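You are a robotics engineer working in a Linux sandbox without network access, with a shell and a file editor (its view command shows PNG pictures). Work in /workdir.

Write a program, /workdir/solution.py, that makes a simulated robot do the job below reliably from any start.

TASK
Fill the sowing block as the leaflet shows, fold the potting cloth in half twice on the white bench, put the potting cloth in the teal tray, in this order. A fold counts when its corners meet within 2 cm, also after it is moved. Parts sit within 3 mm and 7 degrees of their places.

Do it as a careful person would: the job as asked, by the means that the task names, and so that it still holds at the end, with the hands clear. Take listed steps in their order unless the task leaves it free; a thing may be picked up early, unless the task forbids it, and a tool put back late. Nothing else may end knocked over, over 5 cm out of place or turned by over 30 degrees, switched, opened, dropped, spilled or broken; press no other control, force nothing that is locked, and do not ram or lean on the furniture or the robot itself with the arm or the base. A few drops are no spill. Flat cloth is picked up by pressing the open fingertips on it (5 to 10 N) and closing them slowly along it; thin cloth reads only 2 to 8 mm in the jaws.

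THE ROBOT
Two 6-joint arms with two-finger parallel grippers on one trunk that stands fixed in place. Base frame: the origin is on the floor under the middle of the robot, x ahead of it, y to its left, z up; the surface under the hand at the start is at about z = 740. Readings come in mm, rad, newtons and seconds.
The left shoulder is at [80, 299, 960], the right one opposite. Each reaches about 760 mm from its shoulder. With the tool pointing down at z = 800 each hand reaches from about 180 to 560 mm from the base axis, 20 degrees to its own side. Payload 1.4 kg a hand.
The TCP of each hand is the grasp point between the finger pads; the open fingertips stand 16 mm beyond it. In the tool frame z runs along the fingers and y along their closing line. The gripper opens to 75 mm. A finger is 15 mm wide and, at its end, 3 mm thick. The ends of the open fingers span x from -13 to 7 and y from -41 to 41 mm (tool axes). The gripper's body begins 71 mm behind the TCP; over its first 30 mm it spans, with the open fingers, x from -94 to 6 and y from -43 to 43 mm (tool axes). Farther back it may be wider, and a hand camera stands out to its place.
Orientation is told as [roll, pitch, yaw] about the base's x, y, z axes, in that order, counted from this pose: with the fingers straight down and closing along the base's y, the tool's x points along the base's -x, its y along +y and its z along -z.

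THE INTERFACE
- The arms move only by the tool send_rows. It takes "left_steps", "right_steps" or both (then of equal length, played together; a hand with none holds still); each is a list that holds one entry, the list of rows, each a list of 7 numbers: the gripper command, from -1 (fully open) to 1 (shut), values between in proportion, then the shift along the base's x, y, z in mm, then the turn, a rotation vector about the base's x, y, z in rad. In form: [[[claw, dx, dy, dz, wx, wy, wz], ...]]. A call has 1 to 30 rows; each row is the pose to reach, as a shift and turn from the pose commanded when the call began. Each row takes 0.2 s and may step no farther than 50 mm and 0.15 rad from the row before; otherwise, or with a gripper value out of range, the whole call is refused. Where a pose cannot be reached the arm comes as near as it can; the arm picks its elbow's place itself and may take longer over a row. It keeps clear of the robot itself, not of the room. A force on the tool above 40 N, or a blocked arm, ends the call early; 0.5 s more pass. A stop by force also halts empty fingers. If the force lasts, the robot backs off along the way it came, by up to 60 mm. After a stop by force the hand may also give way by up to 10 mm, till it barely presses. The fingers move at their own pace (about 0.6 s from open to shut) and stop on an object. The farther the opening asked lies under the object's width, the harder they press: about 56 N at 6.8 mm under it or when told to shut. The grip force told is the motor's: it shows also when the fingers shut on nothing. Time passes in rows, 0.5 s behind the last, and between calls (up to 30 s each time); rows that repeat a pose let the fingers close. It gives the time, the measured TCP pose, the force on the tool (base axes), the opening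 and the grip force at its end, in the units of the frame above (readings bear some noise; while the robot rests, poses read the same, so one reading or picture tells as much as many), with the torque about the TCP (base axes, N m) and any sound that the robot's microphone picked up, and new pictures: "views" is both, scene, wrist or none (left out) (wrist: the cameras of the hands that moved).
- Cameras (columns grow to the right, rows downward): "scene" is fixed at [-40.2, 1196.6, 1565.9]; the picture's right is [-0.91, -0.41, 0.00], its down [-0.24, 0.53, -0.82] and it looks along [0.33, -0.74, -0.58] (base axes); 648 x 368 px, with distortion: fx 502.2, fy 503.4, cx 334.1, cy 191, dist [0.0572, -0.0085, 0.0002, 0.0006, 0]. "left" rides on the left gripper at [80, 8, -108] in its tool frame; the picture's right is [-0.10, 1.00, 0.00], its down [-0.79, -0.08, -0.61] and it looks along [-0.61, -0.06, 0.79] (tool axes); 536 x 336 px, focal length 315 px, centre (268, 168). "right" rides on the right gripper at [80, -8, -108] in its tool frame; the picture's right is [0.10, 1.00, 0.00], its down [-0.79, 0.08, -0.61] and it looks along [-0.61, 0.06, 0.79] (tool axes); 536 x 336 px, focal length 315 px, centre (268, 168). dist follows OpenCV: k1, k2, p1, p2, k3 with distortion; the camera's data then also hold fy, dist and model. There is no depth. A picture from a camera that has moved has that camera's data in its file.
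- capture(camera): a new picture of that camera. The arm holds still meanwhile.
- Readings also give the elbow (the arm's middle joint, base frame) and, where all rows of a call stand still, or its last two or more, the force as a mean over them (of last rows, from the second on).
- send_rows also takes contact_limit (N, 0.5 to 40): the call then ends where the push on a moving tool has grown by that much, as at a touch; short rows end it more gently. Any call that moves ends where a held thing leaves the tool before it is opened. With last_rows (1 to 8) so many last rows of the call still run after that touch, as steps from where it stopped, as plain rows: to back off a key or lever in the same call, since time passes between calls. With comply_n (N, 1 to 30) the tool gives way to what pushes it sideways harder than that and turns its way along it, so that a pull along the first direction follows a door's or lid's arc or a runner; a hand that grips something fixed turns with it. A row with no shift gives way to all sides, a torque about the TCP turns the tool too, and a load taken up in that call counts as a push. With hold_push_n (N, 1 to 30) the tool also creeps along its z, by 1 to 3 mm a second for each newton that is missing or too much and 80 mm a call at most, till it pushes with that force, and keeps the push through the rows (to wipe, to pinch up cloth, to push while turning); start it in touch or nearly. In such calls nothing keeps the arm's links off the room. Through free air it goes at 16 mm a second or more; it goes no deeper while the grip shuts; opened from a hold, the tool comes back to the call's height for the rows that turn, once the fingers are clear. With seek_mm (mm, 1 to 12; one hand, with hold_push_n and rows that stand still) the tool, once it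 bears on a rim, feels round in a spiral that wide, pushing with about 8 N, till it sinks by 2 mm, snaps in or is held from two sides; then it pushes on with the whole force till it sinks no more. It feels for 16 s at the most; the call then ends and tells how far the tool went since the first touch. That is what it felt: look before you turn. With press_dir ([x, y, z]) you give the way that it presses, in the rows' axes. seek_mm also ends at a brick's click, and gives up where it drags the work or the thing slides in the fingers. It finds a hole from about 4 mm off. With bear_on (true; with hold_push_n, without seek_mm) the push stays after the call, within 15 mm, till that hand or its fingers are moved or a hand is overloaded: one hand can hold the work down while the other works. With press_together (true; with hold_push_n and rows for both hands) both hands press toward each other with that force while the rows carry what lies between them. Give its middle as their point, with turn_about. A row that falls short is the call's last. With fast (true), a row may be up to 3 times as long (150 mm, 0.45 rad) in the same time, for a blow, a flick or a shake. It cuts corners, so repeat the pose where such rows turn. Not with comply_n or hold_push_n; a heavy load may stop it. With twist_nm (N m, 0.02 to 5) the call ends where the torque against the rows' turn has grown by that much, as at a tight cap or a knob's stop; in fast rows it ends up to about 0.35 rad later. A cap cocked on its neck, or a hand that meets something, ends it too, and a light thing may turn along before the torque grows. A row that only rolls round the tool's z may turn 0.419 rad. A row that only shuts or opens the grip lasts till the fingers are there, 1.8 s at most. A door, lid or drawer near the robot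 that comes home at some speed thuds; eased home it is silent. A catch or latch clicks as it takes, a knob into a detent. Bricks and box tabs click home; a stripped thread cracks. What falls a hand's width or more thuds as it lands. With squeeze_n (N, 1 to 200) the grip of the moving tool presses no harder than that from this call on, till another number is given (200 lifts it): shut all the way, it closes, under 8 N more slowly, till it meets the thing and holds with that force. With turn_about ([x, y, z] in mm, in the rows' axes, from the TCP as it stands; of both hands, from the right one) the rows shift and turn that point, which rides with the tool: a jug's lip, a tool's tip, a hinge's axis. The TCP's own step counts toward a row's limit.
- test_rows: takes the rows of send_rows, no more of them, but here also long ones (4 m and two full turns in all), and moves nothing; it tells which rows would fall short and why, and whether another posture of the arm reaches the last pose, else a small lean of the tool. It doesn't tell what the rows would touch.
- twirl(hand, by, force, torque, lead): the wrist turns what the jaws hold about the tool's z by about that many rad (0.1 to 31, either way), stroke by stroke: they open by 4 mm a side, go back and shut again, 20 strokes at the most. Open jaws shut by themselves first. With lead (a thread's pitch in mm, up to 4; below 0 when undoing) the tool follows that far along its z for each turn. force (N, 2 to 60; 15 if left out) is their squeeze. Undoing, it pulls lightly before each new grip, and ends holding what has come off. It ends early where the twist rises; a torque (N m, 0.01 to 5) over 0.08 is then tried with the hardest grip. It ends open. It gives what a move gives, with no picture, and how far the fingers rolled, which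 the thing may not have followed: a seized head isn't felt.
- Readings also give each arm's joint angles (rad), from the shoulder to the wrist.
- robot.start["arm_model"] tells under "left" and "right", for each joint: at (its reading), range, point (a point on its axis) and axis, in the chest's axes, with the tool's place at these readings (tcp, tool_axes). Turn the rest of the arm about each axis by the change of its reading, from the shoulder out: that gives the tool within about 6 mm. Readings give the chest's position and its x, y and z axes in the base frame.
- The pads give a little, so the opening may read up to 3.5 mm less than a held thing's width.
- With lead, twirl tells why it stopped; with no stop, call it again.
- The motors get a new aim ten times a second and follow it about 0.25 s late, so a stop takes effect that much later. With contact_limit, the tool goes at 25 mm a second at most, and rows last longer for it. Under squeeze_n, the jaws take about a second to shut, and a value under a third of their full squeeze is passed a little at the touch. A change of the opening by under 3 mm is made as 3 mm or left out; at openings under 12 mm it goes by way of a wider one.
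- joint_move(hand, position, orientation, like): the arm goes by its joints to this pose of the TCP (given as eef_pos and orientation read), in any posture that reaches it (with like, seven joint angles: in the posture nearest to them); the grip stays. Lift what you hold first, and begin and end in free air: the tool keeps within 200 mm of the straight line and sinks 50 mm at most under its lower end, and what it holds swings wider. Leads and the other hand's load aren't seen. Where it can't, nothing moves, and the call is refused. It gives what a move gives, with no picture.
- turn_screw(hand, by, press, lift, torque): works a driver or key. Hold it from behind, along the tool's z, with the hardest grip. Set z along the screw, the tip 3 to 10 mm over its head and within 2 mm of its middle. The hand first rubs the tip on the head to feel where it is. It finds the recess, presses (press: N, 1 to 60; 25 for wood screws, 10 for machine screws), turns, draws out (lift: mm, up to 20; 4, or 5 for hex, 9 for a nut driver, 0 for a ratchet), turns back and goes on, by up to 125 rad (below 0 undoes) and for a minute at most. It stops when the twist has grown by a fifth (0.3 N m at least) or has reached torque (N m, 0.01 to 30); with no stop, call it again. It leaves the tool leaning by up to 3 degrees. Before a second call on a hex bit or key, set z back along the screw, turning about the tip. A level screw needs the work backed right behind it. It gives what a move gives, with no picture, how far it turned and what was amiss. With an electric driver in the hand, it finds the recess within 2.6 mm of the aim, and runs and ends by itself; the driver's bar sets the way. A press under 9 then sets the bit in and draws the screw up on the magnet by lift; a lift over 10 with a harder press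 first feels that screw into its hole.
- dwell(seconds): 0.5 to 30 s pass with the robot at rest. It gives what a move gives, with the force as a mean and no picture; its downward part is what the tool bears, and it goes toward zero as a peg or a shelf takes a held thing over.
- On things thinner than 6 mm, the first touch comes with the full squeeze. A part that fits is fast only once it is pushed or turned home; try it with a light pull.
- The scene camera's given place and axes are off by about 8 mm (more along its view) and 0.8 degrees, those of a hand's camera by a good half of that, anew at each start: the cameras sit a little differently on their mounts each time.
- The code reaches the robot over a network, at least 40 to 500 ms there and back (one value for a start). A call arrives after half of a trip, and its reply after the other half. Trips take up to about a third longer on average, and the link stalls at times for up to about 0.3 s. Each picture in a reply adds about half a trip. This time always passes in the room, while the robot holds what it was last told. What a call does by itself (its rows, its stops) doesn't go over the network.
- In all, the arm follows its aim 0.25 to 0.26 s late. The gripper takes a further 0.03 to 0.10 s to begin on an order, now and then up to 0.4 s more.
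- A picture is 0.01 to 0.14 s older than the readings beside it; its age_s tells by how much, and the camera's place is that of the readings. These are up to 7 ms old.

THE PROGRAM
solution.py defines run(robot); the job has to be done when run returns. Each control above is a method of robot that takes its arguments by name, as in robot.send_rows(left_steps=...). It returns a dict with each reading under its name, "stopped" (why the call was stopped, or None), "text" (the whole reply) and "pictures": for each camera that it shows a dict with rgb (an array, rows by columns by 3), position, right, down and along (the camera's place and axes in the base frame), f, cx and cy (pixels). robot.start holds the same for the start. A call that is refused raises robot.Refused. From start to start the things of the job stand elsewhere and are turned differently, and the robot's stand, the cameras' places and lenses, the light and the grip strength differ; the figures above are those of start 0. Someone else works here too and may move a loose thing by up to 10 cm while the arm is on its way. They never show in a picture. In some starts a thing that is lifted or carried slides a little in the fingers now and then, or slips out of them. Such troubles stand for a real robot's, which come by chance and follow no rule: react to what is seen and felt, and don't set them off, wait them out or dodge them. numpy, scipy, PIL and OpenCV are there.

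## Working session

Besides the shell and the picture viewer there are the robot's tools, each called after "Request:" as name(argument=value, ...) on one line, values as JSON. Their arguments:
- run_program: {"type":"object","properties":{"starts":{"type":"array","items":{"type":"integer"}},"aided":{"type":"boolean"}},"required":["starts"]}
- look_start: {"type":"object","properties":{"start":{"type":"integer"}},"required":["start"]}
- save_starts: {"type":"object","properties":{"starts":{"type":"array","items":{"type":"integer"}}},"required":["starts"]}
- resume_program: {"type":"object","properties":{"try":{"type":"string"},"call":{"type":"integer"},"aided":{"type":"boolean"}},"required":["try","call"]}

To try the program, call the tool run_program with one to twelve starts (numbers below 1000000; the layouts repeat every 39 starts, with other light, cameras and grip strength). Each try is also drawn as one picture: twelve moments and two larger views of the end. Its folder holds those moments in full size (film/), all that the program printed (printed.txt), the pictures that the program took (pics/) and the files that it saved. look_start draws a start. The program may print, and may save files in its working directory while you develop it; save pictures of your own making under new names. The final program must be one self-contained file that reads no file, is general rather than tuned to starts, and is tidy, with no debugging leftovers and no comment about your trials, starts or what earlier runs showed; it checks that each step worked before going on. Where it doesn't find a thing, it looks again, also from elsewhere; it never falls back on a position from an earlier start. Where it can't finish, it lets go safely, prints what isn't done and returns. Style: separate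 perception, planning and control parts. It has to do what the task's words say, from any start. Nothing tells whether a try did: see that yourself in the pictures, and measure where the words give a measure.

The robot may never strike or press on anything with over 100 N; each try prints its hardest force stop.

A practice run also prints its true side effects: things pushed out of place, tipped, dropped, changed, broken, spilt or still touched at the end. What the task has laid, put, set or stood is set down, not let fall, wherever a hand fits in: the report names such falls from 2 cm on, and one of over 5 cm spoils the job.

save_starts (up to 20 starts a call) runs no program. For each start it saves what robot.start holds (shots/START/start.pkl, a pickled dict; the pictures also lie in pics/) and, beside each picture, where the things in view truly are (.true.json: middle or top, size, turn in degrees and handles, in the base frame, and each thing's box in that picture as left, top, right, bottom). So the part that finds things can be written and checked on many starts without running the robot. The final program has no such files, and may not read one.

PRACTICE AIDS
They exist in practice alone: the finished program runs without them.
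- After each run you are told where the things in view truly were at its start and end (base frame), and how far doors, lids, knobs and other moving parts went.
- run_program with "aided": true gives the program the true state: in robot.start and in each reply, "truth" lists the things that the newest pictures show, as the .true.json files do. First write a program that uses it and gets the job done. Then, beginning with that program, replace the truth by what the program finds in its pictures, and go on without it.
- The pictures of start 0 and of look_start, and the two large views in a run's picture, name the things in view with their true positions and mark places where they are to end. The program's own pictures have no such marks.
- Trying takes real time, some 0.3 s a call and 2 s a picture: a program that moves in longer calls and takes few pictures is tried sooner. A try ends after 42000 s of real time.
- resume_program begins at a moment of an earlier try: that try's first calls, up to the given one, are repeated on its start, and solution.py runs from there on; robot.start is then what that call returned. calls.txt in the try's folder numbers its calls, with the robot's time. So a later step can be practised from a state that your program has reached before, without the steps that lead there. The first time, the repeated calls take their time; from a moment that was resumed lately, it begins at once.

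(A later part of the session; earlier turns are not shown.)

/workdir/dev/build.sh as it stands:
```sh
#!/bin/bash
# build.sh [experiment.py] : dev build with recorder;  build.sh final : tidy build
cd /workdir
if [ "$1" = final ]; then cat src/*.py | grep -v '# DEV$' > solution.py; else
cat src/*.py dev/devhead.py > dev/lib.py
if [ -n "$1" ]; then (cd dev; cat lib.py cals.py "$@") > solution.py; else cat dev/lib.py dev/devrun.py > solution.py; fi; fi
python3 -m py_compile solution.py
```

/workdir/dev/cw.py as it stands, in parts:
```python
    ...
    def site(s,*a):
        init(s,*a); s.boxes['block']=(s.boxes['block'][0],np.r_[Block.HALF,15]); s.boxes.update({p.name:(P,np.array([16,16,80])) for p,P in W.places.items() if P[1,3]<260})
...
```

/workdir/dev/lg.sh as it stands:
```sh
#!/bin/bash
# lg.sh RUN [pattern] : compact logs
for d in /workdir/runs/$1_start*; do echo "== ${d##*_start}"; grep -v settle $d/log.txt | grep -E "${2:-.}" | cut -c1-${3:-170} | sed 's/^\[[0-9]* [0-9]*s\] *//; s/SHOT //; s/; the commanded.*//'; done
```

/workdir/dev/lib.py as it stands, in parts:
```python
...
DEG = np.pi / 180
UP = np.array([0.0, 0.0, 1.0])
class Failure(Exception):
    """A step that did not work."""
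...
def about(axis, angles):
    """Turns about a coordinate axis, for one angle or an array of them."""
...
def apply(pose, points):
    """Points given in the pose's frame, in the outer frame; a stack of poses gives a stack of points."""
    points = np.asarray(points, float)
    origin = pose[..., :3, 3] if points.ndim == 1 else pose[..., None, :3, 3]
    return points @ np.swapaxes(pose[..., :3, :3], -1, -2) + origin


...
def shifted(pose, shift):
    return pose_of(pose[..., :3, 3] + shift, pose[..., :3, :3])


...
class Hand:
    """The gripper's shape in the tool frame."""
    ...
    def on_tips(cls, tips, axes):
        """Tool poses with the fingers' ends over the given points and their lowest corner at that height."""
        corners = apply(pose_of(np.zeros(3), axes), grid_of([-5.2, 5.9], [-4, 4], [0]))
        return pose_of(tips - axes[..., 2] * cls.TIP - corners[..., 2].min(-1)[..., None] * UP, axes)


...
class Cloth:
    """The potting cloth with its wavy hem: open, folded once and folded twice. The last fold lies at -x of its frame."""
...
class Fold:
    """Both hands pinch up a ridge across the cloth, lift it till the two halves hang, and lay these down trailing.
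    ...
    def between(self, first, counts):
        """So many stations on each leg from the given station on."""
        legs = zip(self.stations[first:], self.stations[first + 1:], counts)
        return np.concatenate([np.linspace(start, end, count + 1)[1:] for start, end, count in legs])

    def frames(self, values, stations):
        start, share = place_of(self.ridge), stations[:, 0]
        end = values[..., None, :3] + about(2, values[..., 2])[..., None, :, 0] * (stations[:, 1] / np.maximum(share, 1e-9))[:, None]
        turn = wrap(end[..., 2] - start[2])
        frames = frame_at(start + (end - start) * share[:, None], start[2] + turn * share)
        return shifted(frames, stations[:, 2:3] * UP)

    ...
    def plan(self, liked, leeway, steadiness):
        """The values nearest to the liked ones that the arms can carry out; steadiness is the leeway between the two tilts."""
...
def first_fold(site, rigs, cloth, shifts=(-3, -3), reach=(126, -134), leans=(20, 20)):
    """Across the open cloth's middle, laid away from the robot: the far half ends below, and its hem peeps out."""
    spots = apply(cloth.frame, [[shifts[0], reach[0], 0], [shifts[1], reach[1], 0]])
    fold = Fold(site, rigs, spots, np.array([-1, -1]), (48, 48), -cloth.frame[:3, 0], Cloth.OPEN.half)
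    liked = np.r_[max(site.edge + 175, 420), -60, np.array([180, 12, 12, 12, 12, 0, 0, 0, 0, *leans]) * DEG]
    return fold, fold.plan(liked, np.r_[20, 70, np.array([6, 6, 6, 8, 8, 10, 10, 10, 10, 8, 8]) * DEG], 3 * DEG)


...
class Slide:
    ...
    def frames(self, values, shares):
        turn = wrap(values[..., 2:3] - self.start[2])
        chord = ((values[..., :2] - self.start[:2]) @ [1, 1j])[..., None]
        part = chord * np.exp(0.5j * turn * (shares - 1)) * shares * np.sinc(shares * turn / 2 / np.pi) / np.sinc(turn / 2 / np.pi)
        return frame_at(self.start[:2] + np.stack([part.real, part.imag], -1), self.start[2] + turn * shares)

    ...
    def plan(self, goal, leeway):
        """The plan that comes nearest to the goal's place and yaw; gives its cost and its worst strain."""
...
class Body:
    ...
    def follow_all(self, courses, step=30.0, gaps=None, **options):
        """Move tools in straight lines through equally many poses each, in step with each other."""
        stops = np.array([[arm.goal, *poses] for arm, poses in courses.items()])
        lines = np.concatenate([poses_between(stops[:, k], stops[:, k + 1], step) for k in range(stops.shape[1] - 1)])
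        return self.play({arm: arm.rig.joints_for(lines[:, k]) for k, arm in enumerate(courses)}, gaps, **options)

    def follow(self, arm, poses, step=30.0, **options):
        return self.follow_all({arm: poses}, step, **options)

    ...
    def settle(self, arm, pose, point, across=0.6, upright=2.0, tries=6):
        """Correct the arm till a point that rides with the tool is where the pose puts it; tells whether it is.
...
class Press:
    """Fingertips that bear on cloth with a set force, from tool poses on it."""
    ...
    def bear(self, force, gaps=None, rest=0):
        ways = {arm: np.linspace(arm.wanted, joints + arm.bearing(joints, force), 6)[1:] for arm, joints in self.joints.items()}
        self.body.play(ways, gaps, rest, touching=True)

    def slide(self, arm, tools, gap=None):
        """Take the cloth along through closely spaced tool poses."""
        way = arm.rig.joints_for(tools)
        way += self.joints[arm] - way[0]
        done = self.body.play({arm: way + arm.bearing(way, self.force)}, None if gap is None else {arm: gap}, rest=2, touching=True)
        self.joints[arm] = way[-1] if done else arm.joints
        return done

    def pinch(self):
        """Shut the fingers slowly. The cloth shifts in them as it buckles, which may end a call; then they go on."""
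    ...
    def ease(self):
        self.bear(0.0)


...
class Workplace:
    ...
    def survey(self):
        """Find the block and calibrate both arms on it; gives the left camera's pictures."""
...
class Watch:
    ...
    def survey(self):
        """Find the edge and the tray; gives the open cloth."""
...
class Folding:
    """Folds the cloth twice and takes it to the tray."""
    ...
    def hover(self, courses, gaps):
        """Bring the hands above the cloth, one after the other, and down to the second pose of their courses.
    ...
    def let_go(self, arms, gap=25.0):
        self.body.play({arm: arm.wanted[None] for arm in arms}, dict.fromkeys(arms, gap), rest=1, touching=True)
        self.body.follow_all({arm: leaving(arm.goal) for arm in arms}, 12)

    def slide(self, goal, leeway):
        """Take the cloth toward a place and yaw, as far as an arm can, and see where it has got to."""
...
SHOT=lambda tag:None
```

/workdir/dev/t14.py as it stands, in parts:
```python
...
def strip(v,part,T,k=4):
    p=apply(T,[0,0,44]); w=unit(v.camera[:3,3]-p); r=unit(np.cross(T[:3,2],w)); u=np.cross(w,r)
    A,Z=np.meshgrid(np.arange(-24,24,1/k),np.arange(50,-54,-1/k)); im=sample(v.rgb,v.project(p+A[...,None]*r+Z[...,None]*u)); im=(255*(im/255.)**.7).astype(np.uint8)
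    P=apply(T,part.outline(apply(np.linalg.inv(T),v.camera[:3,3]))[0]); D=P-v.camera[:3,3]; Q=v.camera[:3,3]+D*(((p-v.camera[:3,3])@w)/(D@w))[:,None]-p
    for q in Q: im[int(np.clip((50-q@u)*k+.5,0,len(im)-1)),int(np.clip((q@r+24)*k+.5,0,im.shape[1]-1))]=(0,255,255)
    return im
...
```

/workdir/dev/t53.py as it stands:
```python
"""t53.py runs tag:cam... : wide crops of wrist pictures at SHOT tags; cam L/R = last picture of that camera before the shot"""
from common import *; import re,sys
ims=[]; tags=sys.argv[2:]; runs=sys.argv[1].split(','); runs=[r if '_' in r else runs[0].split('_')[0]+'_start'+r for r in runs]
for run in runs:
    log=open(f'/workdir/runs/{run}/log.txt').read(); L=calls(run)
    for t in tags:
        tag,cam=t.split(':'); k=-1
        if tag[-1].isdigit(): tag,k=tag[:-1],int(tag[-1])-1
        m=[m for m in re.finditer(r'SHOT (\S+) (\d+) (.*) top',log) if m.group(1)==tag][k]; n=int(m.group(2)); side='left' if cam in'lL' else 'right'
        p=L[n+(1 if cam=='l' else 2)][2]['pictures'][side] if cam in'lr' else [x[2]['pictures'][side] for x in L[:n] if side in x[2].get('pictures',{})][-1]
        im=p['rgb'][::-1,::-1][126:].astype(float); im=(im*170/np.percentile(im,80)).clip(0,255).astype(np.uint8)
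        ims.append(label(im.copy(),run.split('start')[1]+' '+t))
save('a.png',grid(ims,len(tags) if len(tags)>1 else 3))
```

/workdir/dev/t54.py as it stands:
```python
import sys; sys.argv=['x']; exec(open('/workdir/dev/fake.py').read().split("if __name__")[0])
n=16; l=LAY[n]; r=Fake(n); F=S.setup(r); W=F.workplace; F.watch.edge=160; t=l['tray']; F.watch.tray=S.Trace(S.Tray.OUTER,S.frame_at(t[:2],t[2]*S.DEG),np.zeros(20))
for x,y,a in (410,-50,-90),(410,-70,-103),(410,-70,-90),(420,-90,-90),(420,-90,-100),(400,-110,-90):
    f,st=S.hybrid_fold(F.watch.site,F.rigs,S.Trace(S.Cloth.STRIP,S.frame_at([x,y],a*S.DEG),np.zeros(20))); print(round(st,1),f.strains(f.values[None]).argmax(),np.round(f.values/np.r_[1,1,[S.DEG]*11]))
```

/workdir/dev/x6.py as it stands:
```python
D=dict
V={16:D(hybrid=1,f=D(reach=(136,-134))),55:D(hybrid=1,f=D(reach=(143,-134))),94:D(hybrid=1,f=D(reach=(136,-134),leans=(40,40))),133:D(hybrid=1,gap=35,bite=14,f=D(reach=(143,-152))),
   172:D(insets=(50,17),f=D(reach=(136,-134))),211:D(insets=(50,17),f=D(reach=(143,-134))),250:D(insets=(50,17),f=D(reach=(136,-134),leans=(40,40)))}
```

```bash
cd /workdir; dev/lg.sh 045 'RESULT (\{|S fold|FAILED|P)|SHOT (gripped|pinched)|STOP' 120 | grep -v 'g [12].[0-9] [12].[0-9]$' | sed -E 's/^(gripped|pinched) .* g /\1 /'; cd dev; python t52.py 045 | grep -v 'no fold'; python t53.py 045_start16,55,94 gripped:l pinched:l pinched:r
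```

```text
== 133
RESULT {'hybrid': 1, 'gap': 35, 'bite': 14, 'f': {'reach': (143, -152)}}
RESULT S fold 34 at 348 -55 -178 | 83,-171 84,153 79,160 63,-143
gripped 0.0 48.0
pinched 0.0 2.2
RESULT FAILED  force):
== 16
RESULT {'hybrid': 1, 'f': {'reach': (136, -134)}}
RESULT S fold 10 at 347 -55 -180 | 86,-167 82,157 79,161 78,-161
gripped 0.0 47.8
STOP stopped in row 3 (right hand): the held thing left the tool
pinched 0.0 2.4
RESULT FAILED  force):
== 172
RESULT {'insets': (50, 17), 'f': {'reach': (136, -134)}}
RESULT S fold 11 at 346 -53 -179 | 83,-169 83,155 78,160 75,-162
STOP stopped in row 5 (right hand): the held thing left the tool
pinched 2.7 4.9
RESULT P fold 25 at 380 9 4 | 74,-78 76,-82 80,-85 77,-60
== 211
RESULT {'insets': (50, 17), 'f': {'reach': (143, -134)}}
RESULT S fold 11 at 347 -60 -179 | 85,-169 82,155 78,161 77,-162
RESULT P fold 24 at 386 6 1 | 71,-96 75,-82 83,-77 74,-84
== 250
RESULT {'insets': (50, 17), 'f': {'reach': (136, -134), 'leans': (40, 40)}}
RESULT S fold 10 at 337 -49 180 | 83,-171 83,152 79,158 75,-165
pinched 2.8 3.0
RESULT P fold 19 at 388 4 2 | 71,-87 75,-83 79,-82 76,-68
== 55
RESULT {'hybrid': 1, 'f': {'reach': (143, -134)}}
RESULT S fold 39 at 348 -60 -180 | 86,-163 81,154 79,160 48,-155
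gripped 2.0 48.2
RESULT P fold 25 at 384 -88 0 | 71,-86 78,-62 84,-65 77,-80
== 94
RESULT {'hybrid': 1, 'f': {'reach': (136, -134), 'leans': (40, 40)}}
RESULT S fold 11 at 337 -47 -180 | 84,-170 85,154 81,160 77,-162
gripped 0.0 48.3
STOP stopped in row 4 (right hand): the held thing left the tool
pinched 0.0 2.6
RESULT FAILED  force):
172 {insets:(50,17),f:{reach:(136,-134)}} gaps 2.7 4.9 lean 36, 35
      0,-17  -6,  8   1,-15 | -1,-18  -5,  3   6,-25 | -3,-18  -4,  3   3,-25 =25
211 {insets:(50,17),f:{reach:(143,-134)}} gaps 2.0 2.7 lean 35, 36
     -1, -5 -12, -3   4,  7 | -4,-12  -8, -5   8,  8 | -3,-12  -8, -5   9,  7 =24
250 {insets:(50,17),f:{reach:(136,-134),leans:(40,40)}} gaps 2.8 3.0 lean 36, 36
     -2,-22  -9,  3   0,-14 | -5,-19  -5,  0   4,-14 | -5,-19  -4, -1   3,-14 =19
55 {hybrid:1,f:{reach:(143,-134)}} gaps 2.0 2.5 lean 36, 32
      0,-24  -7,  8   4, -6 | -6, -6  -7,  3   9, 15 | -6, -6  -6,  3   7, 15 =25
```

View /workdir/view/a.png

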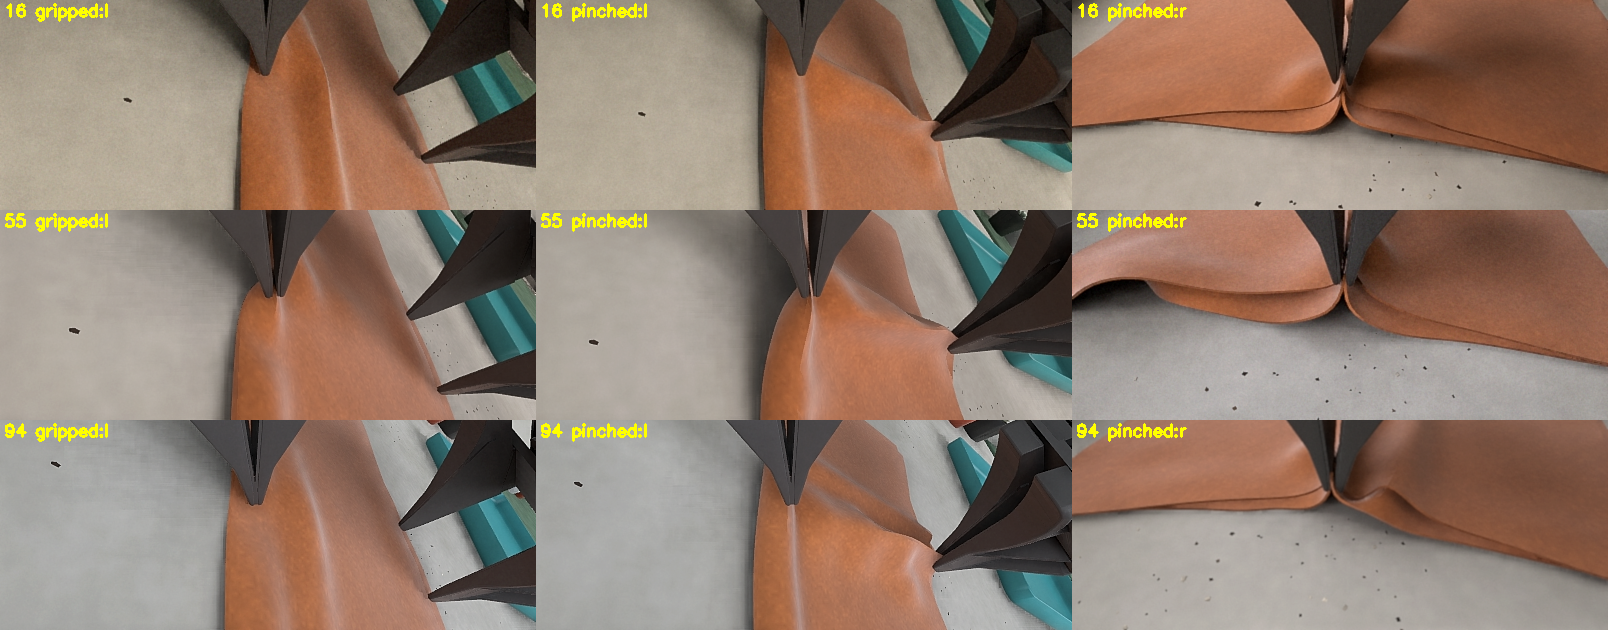

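```bash
cd /workdir
cat > dev/ch.py <<'EOF'
class Hybrid(Fold):
    """left hand clamps the tube across, right hand pinches the band"""
    def prepare(s,gap=30,bite=12,out=7,t0=10,end=48,dz=14):
        s.gap,s.bite=gap,bite; s.facing=np.sign(s.offsets[0])
        # pitch, dz, outward lean of the tube hand
        s.stations=np.c_[s.stations,[[t0,0,out],[t0,0,out],[t0,0,out],[t0,dz,15],[t0,dz,15],[t0,dz,15],[t0+6,dz,15],[t0+15,dz,15],[end,dz*.5,15],[end,0,15]]]
    def tools(s,values,stations):
        courses=Fold.tools(s,values,stations); frames=s.frames(values,stations); sg=s.facing; pitch,dz,out=stations[:,8:].T
        axes=frames[...,:3,:3]@about(1,-pitch*DEG)@about(2,-sg*np.pi/2)@about(1,np.pi-out*DEG)@about(2,-sg*np.pi/2)
        tips=frames[...,:3,3]+frames[...,:3,1]*(s.offsets[0]+sg*stations[:,3])[:,None]+dz[:,None]*UP
        return [Hand.on_tips(tips,axes),courses[1]]
def hybrid_fold(site,rigs,strip,shifts=(-2,-1),inset=17,lean=36,**k):
    fold_side,open_side=apply(np.linalg.inv(strip.frame),strip.points)[[12,2],0]
    spots=apply(strip.frame,[[fold_side+k.get('bite',12),shifts[0],0],[open_side-inset,shifts[1],0]])
    fold=Hybrid(site,rigs,spots,np.array([-1,-1]),(k.get('gap',30),48),strip.frame[:3,1],Cloth.STRIP.half[::-1]); fold.prepare(**k)
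    liked=np.r_[max(site.edge+30,320),strip.frame[1,3],np.array([0,24,24,24,24,0,0,0,0,lean,lean])*DEG]
    return fold,fold.plan(liked,np.r_[40,40,np.array([20,6,6,8,8,6,15,6,15,8,8])*DEG],3*DEG)
_carry=Folding.carry_out
def carry2(self,fold,force):
    if self.cloth.outline is Cloth.OPEN: return _carry(self,fold,force)
    arms=left,right=self.body.arms; body=self.body; courses=lambda st:dict(zip(arms,fold.tools(fold.values,st))); how=self.how
    if not self.hover(courses(fold.stations[:2]),fold.gaps): return False
    at={a:c[0] for a,c in courses(fold.stations[2:3]).items()}; out=fold.ridge[:3,1]*np.sign(fold.offsets[0])
    if isinstance(fold,Hybrid):
        p=Press(body,{left:at[left]},6); p.slide(left,np.array([shifted(at[left],-out*k*.8) for k in range(6)]),0.); p.pinch(); p.ease(); SHOT('gripped')
        body.follow(left,[shifted(at[left],8*UP)],8,touching=True)
        p=Press(body,{right:at[right]},force); p.pinch(); p.ease()
    elif how.get('first'):
        p=Press(body,{right:at[right]},force); p.pinch(); p.ease(); body.follow(right,[shifted(at[right],how['first']*UP)],8,touching=True); SHOT('gripped')
        p=Press(body,{left:at[left]},force); p.pinch(); p.ease()
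    else:
        q=Press(body,{right:at[right]},force); d=how['roll']
        body.follow(left,[shifted(at[left],out*d+16*UP)],12,rest=1); body.settle(left,shifted(at[left],out*d+16*UP),Hand.TIP*UP,1.,3)
        body.follow(left,[shifted(at[left],out*d*.3+9*UP),shifted(at[left],4*UP)],5,rest=1)
        p=Press.__new__(Press); p.body,p.force=body,force; body.follow(left,[at[left]],6,touching=True); p.joints={left:left.wanted,**q.joints}; p.bear(force,rest=2); SHOT('gripped'); p.pinch(); p.ease()
    lift=fold.between(2,(12,))
    if isinstance(fold,Hybrid): lift[:,9]=fold.stations[3,9]
    body.follow_all(courses(lift[:1]),8,touching=True,rest=1); SHOT('pinched')
    if min(a.gap for a in arms)<self.HOLDING: self.let_go(arms); raise Failure('missed')
    body.follow_all(courses(np.r_[lift[1:],fold.between(3,(22,))]),45); SHOT('hang')
    body.follow_all(courses(fold.between(4,(3,3,4,12,3))),45); SHOT('laid')
    self.let_go(arms); return True
Folding.carry_out=carry2
_second=second_fold
def second_fold(*a,hybrid=0,**k): return hybrid_fold(*a,**k) if hybrid else _second(*a,**k)
def vary(F,v):
    F.how=v.pop('h',{}); F.OPTIONS={1:v.pop('f',{}),2:v}; F.put_away=lambda:None
def _run(self):
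    self.cloth=self.watch.survey(); SHOT('start'); edge=self.watch.edge
    self.fold(lambda *a:first_fold(*a,**self.OPTIONS[1]),np.array([max(edge+180,460),-40,0]),[15,100,8*DEG],12,Cloth.STRIP)
    self.fold(lambda *a:second_fold(*a,**self.OPTIONS[2]),np.array([max(edge+175,420),-30,-90*DEG]),[30,30,6*DEG],15,Cloth.PACKET)
Folding.run=_run
EOF
cat > dev/x6.py <<'EOF'
D=dict; A=D(hybrid=1); B1=D(insets=(28,17),h=D(first=10)); B2=D(insets=(10,17),h=D(roll=20))
V={16:A,55:A,94:A,133:A,172:B1,211:B1,11:B1,13:B1,250:B2,12:B2,6:B2,4:B2}
EOF
dev/build.sh cw.py ch.py x6.py && sed -i 's/^for x,y,a in .*/for x,y,a in (410,-20,-90),(410,-30,-103),(420,-30,-90),(400,-30,-90):/' dev/t54.py && python dev/t54.py
```

```text
9.0 151 [367. -67.  25.  24.  24.  24.  24.   0.   0.   0.  22.  36.  36.]
9.0 151 [367. -68.  25.  24.  23.  24.  23.   0.  -2.   0.  22.  36.  41.]
9.0 151 [366. -65.  25.  24.  24.  24.  24.   0.   0.  -0.  22.  36.  36.]
9.0 151 [367. -67.  25.  24.  24.  24.  24.   0.   0.   0.  22.  36.  36.]
```

```bash
cd /workdir; ls src dev; wc -l src/*.py
```

```text
dev:
_kin_part.py
armarm.pkl
build.sh
calib.pkl
cals.py
cb.py
ch.py
clothlib.py
common.py
cw.py
cx.py
cy.py
cz.py
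devhead.py
e1.py
e2.py
e3.py
e4.py
e5.py
e6.py
e7.py
errmodel.py
explib.py
explib2.py
fake.py
finger.pkl
fitblock.py
fitfinger.py
fitprof.py
kin.py
layouts.pkl
lg.sh
lib.py
log.txt
mkcal.py
off.py
pic.py
shots.py
show.py
sights.pkl
t1.py
t10.py
t11.py
t12.py
t13.py
t14.py
t15.py
t16.py
t17.py
t18.py
t19.py
t2.py
t20.py
t21.py
t22.py
t23.py
t24.py
t25.py
t26.py
t27.py
t28.py
t29.py
t3.py
t30.py
t31.py
t32.py
t33.py
t34.py
t35.py
t36.py
t37.py
t38.py
t4.py
t40.py
t41.py
t42.py
t43.py
t44.py
t45.py
t46.py
t47.py
t48.py
t49.py
t5.py
t50.py
t51.py
t52.py
t53.py
t54.py
t55.py
t6.py
t7.py
t8.py
t9.py
tags.py
tr.sh
tt.py
x1.py
x2.py
x3.py
x4.py
x5.py
x6.py
x7.py
x8.py

src:
00_head.py
10_things.py
12_parts.py
20_see.py
25_seeparts.py
28_seecloth.py
40_plan.py
44_grasps.py
46_folds.py
60_control.py
64_press.py
70_survey.py
74_fill.py
76_watch.py
78_fold.py
   152 src/00_head.py
   145 src/10_things.py
    90 src/12_parts.py
   318 src/20_see.py
   111 src/25_seeparts.py
    94 src/28_seecloth.py
   135 src/40_plan.py
   161 src/44_grasps.py
   271 src/46_folds.py
   162 src/60_control.py
    38 src/64_press.py
   197 src/70_survey.py
   172 src/74_fill.py
    74 src/76_watch.py
   135 src/78_fold.py
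  2255 total
```

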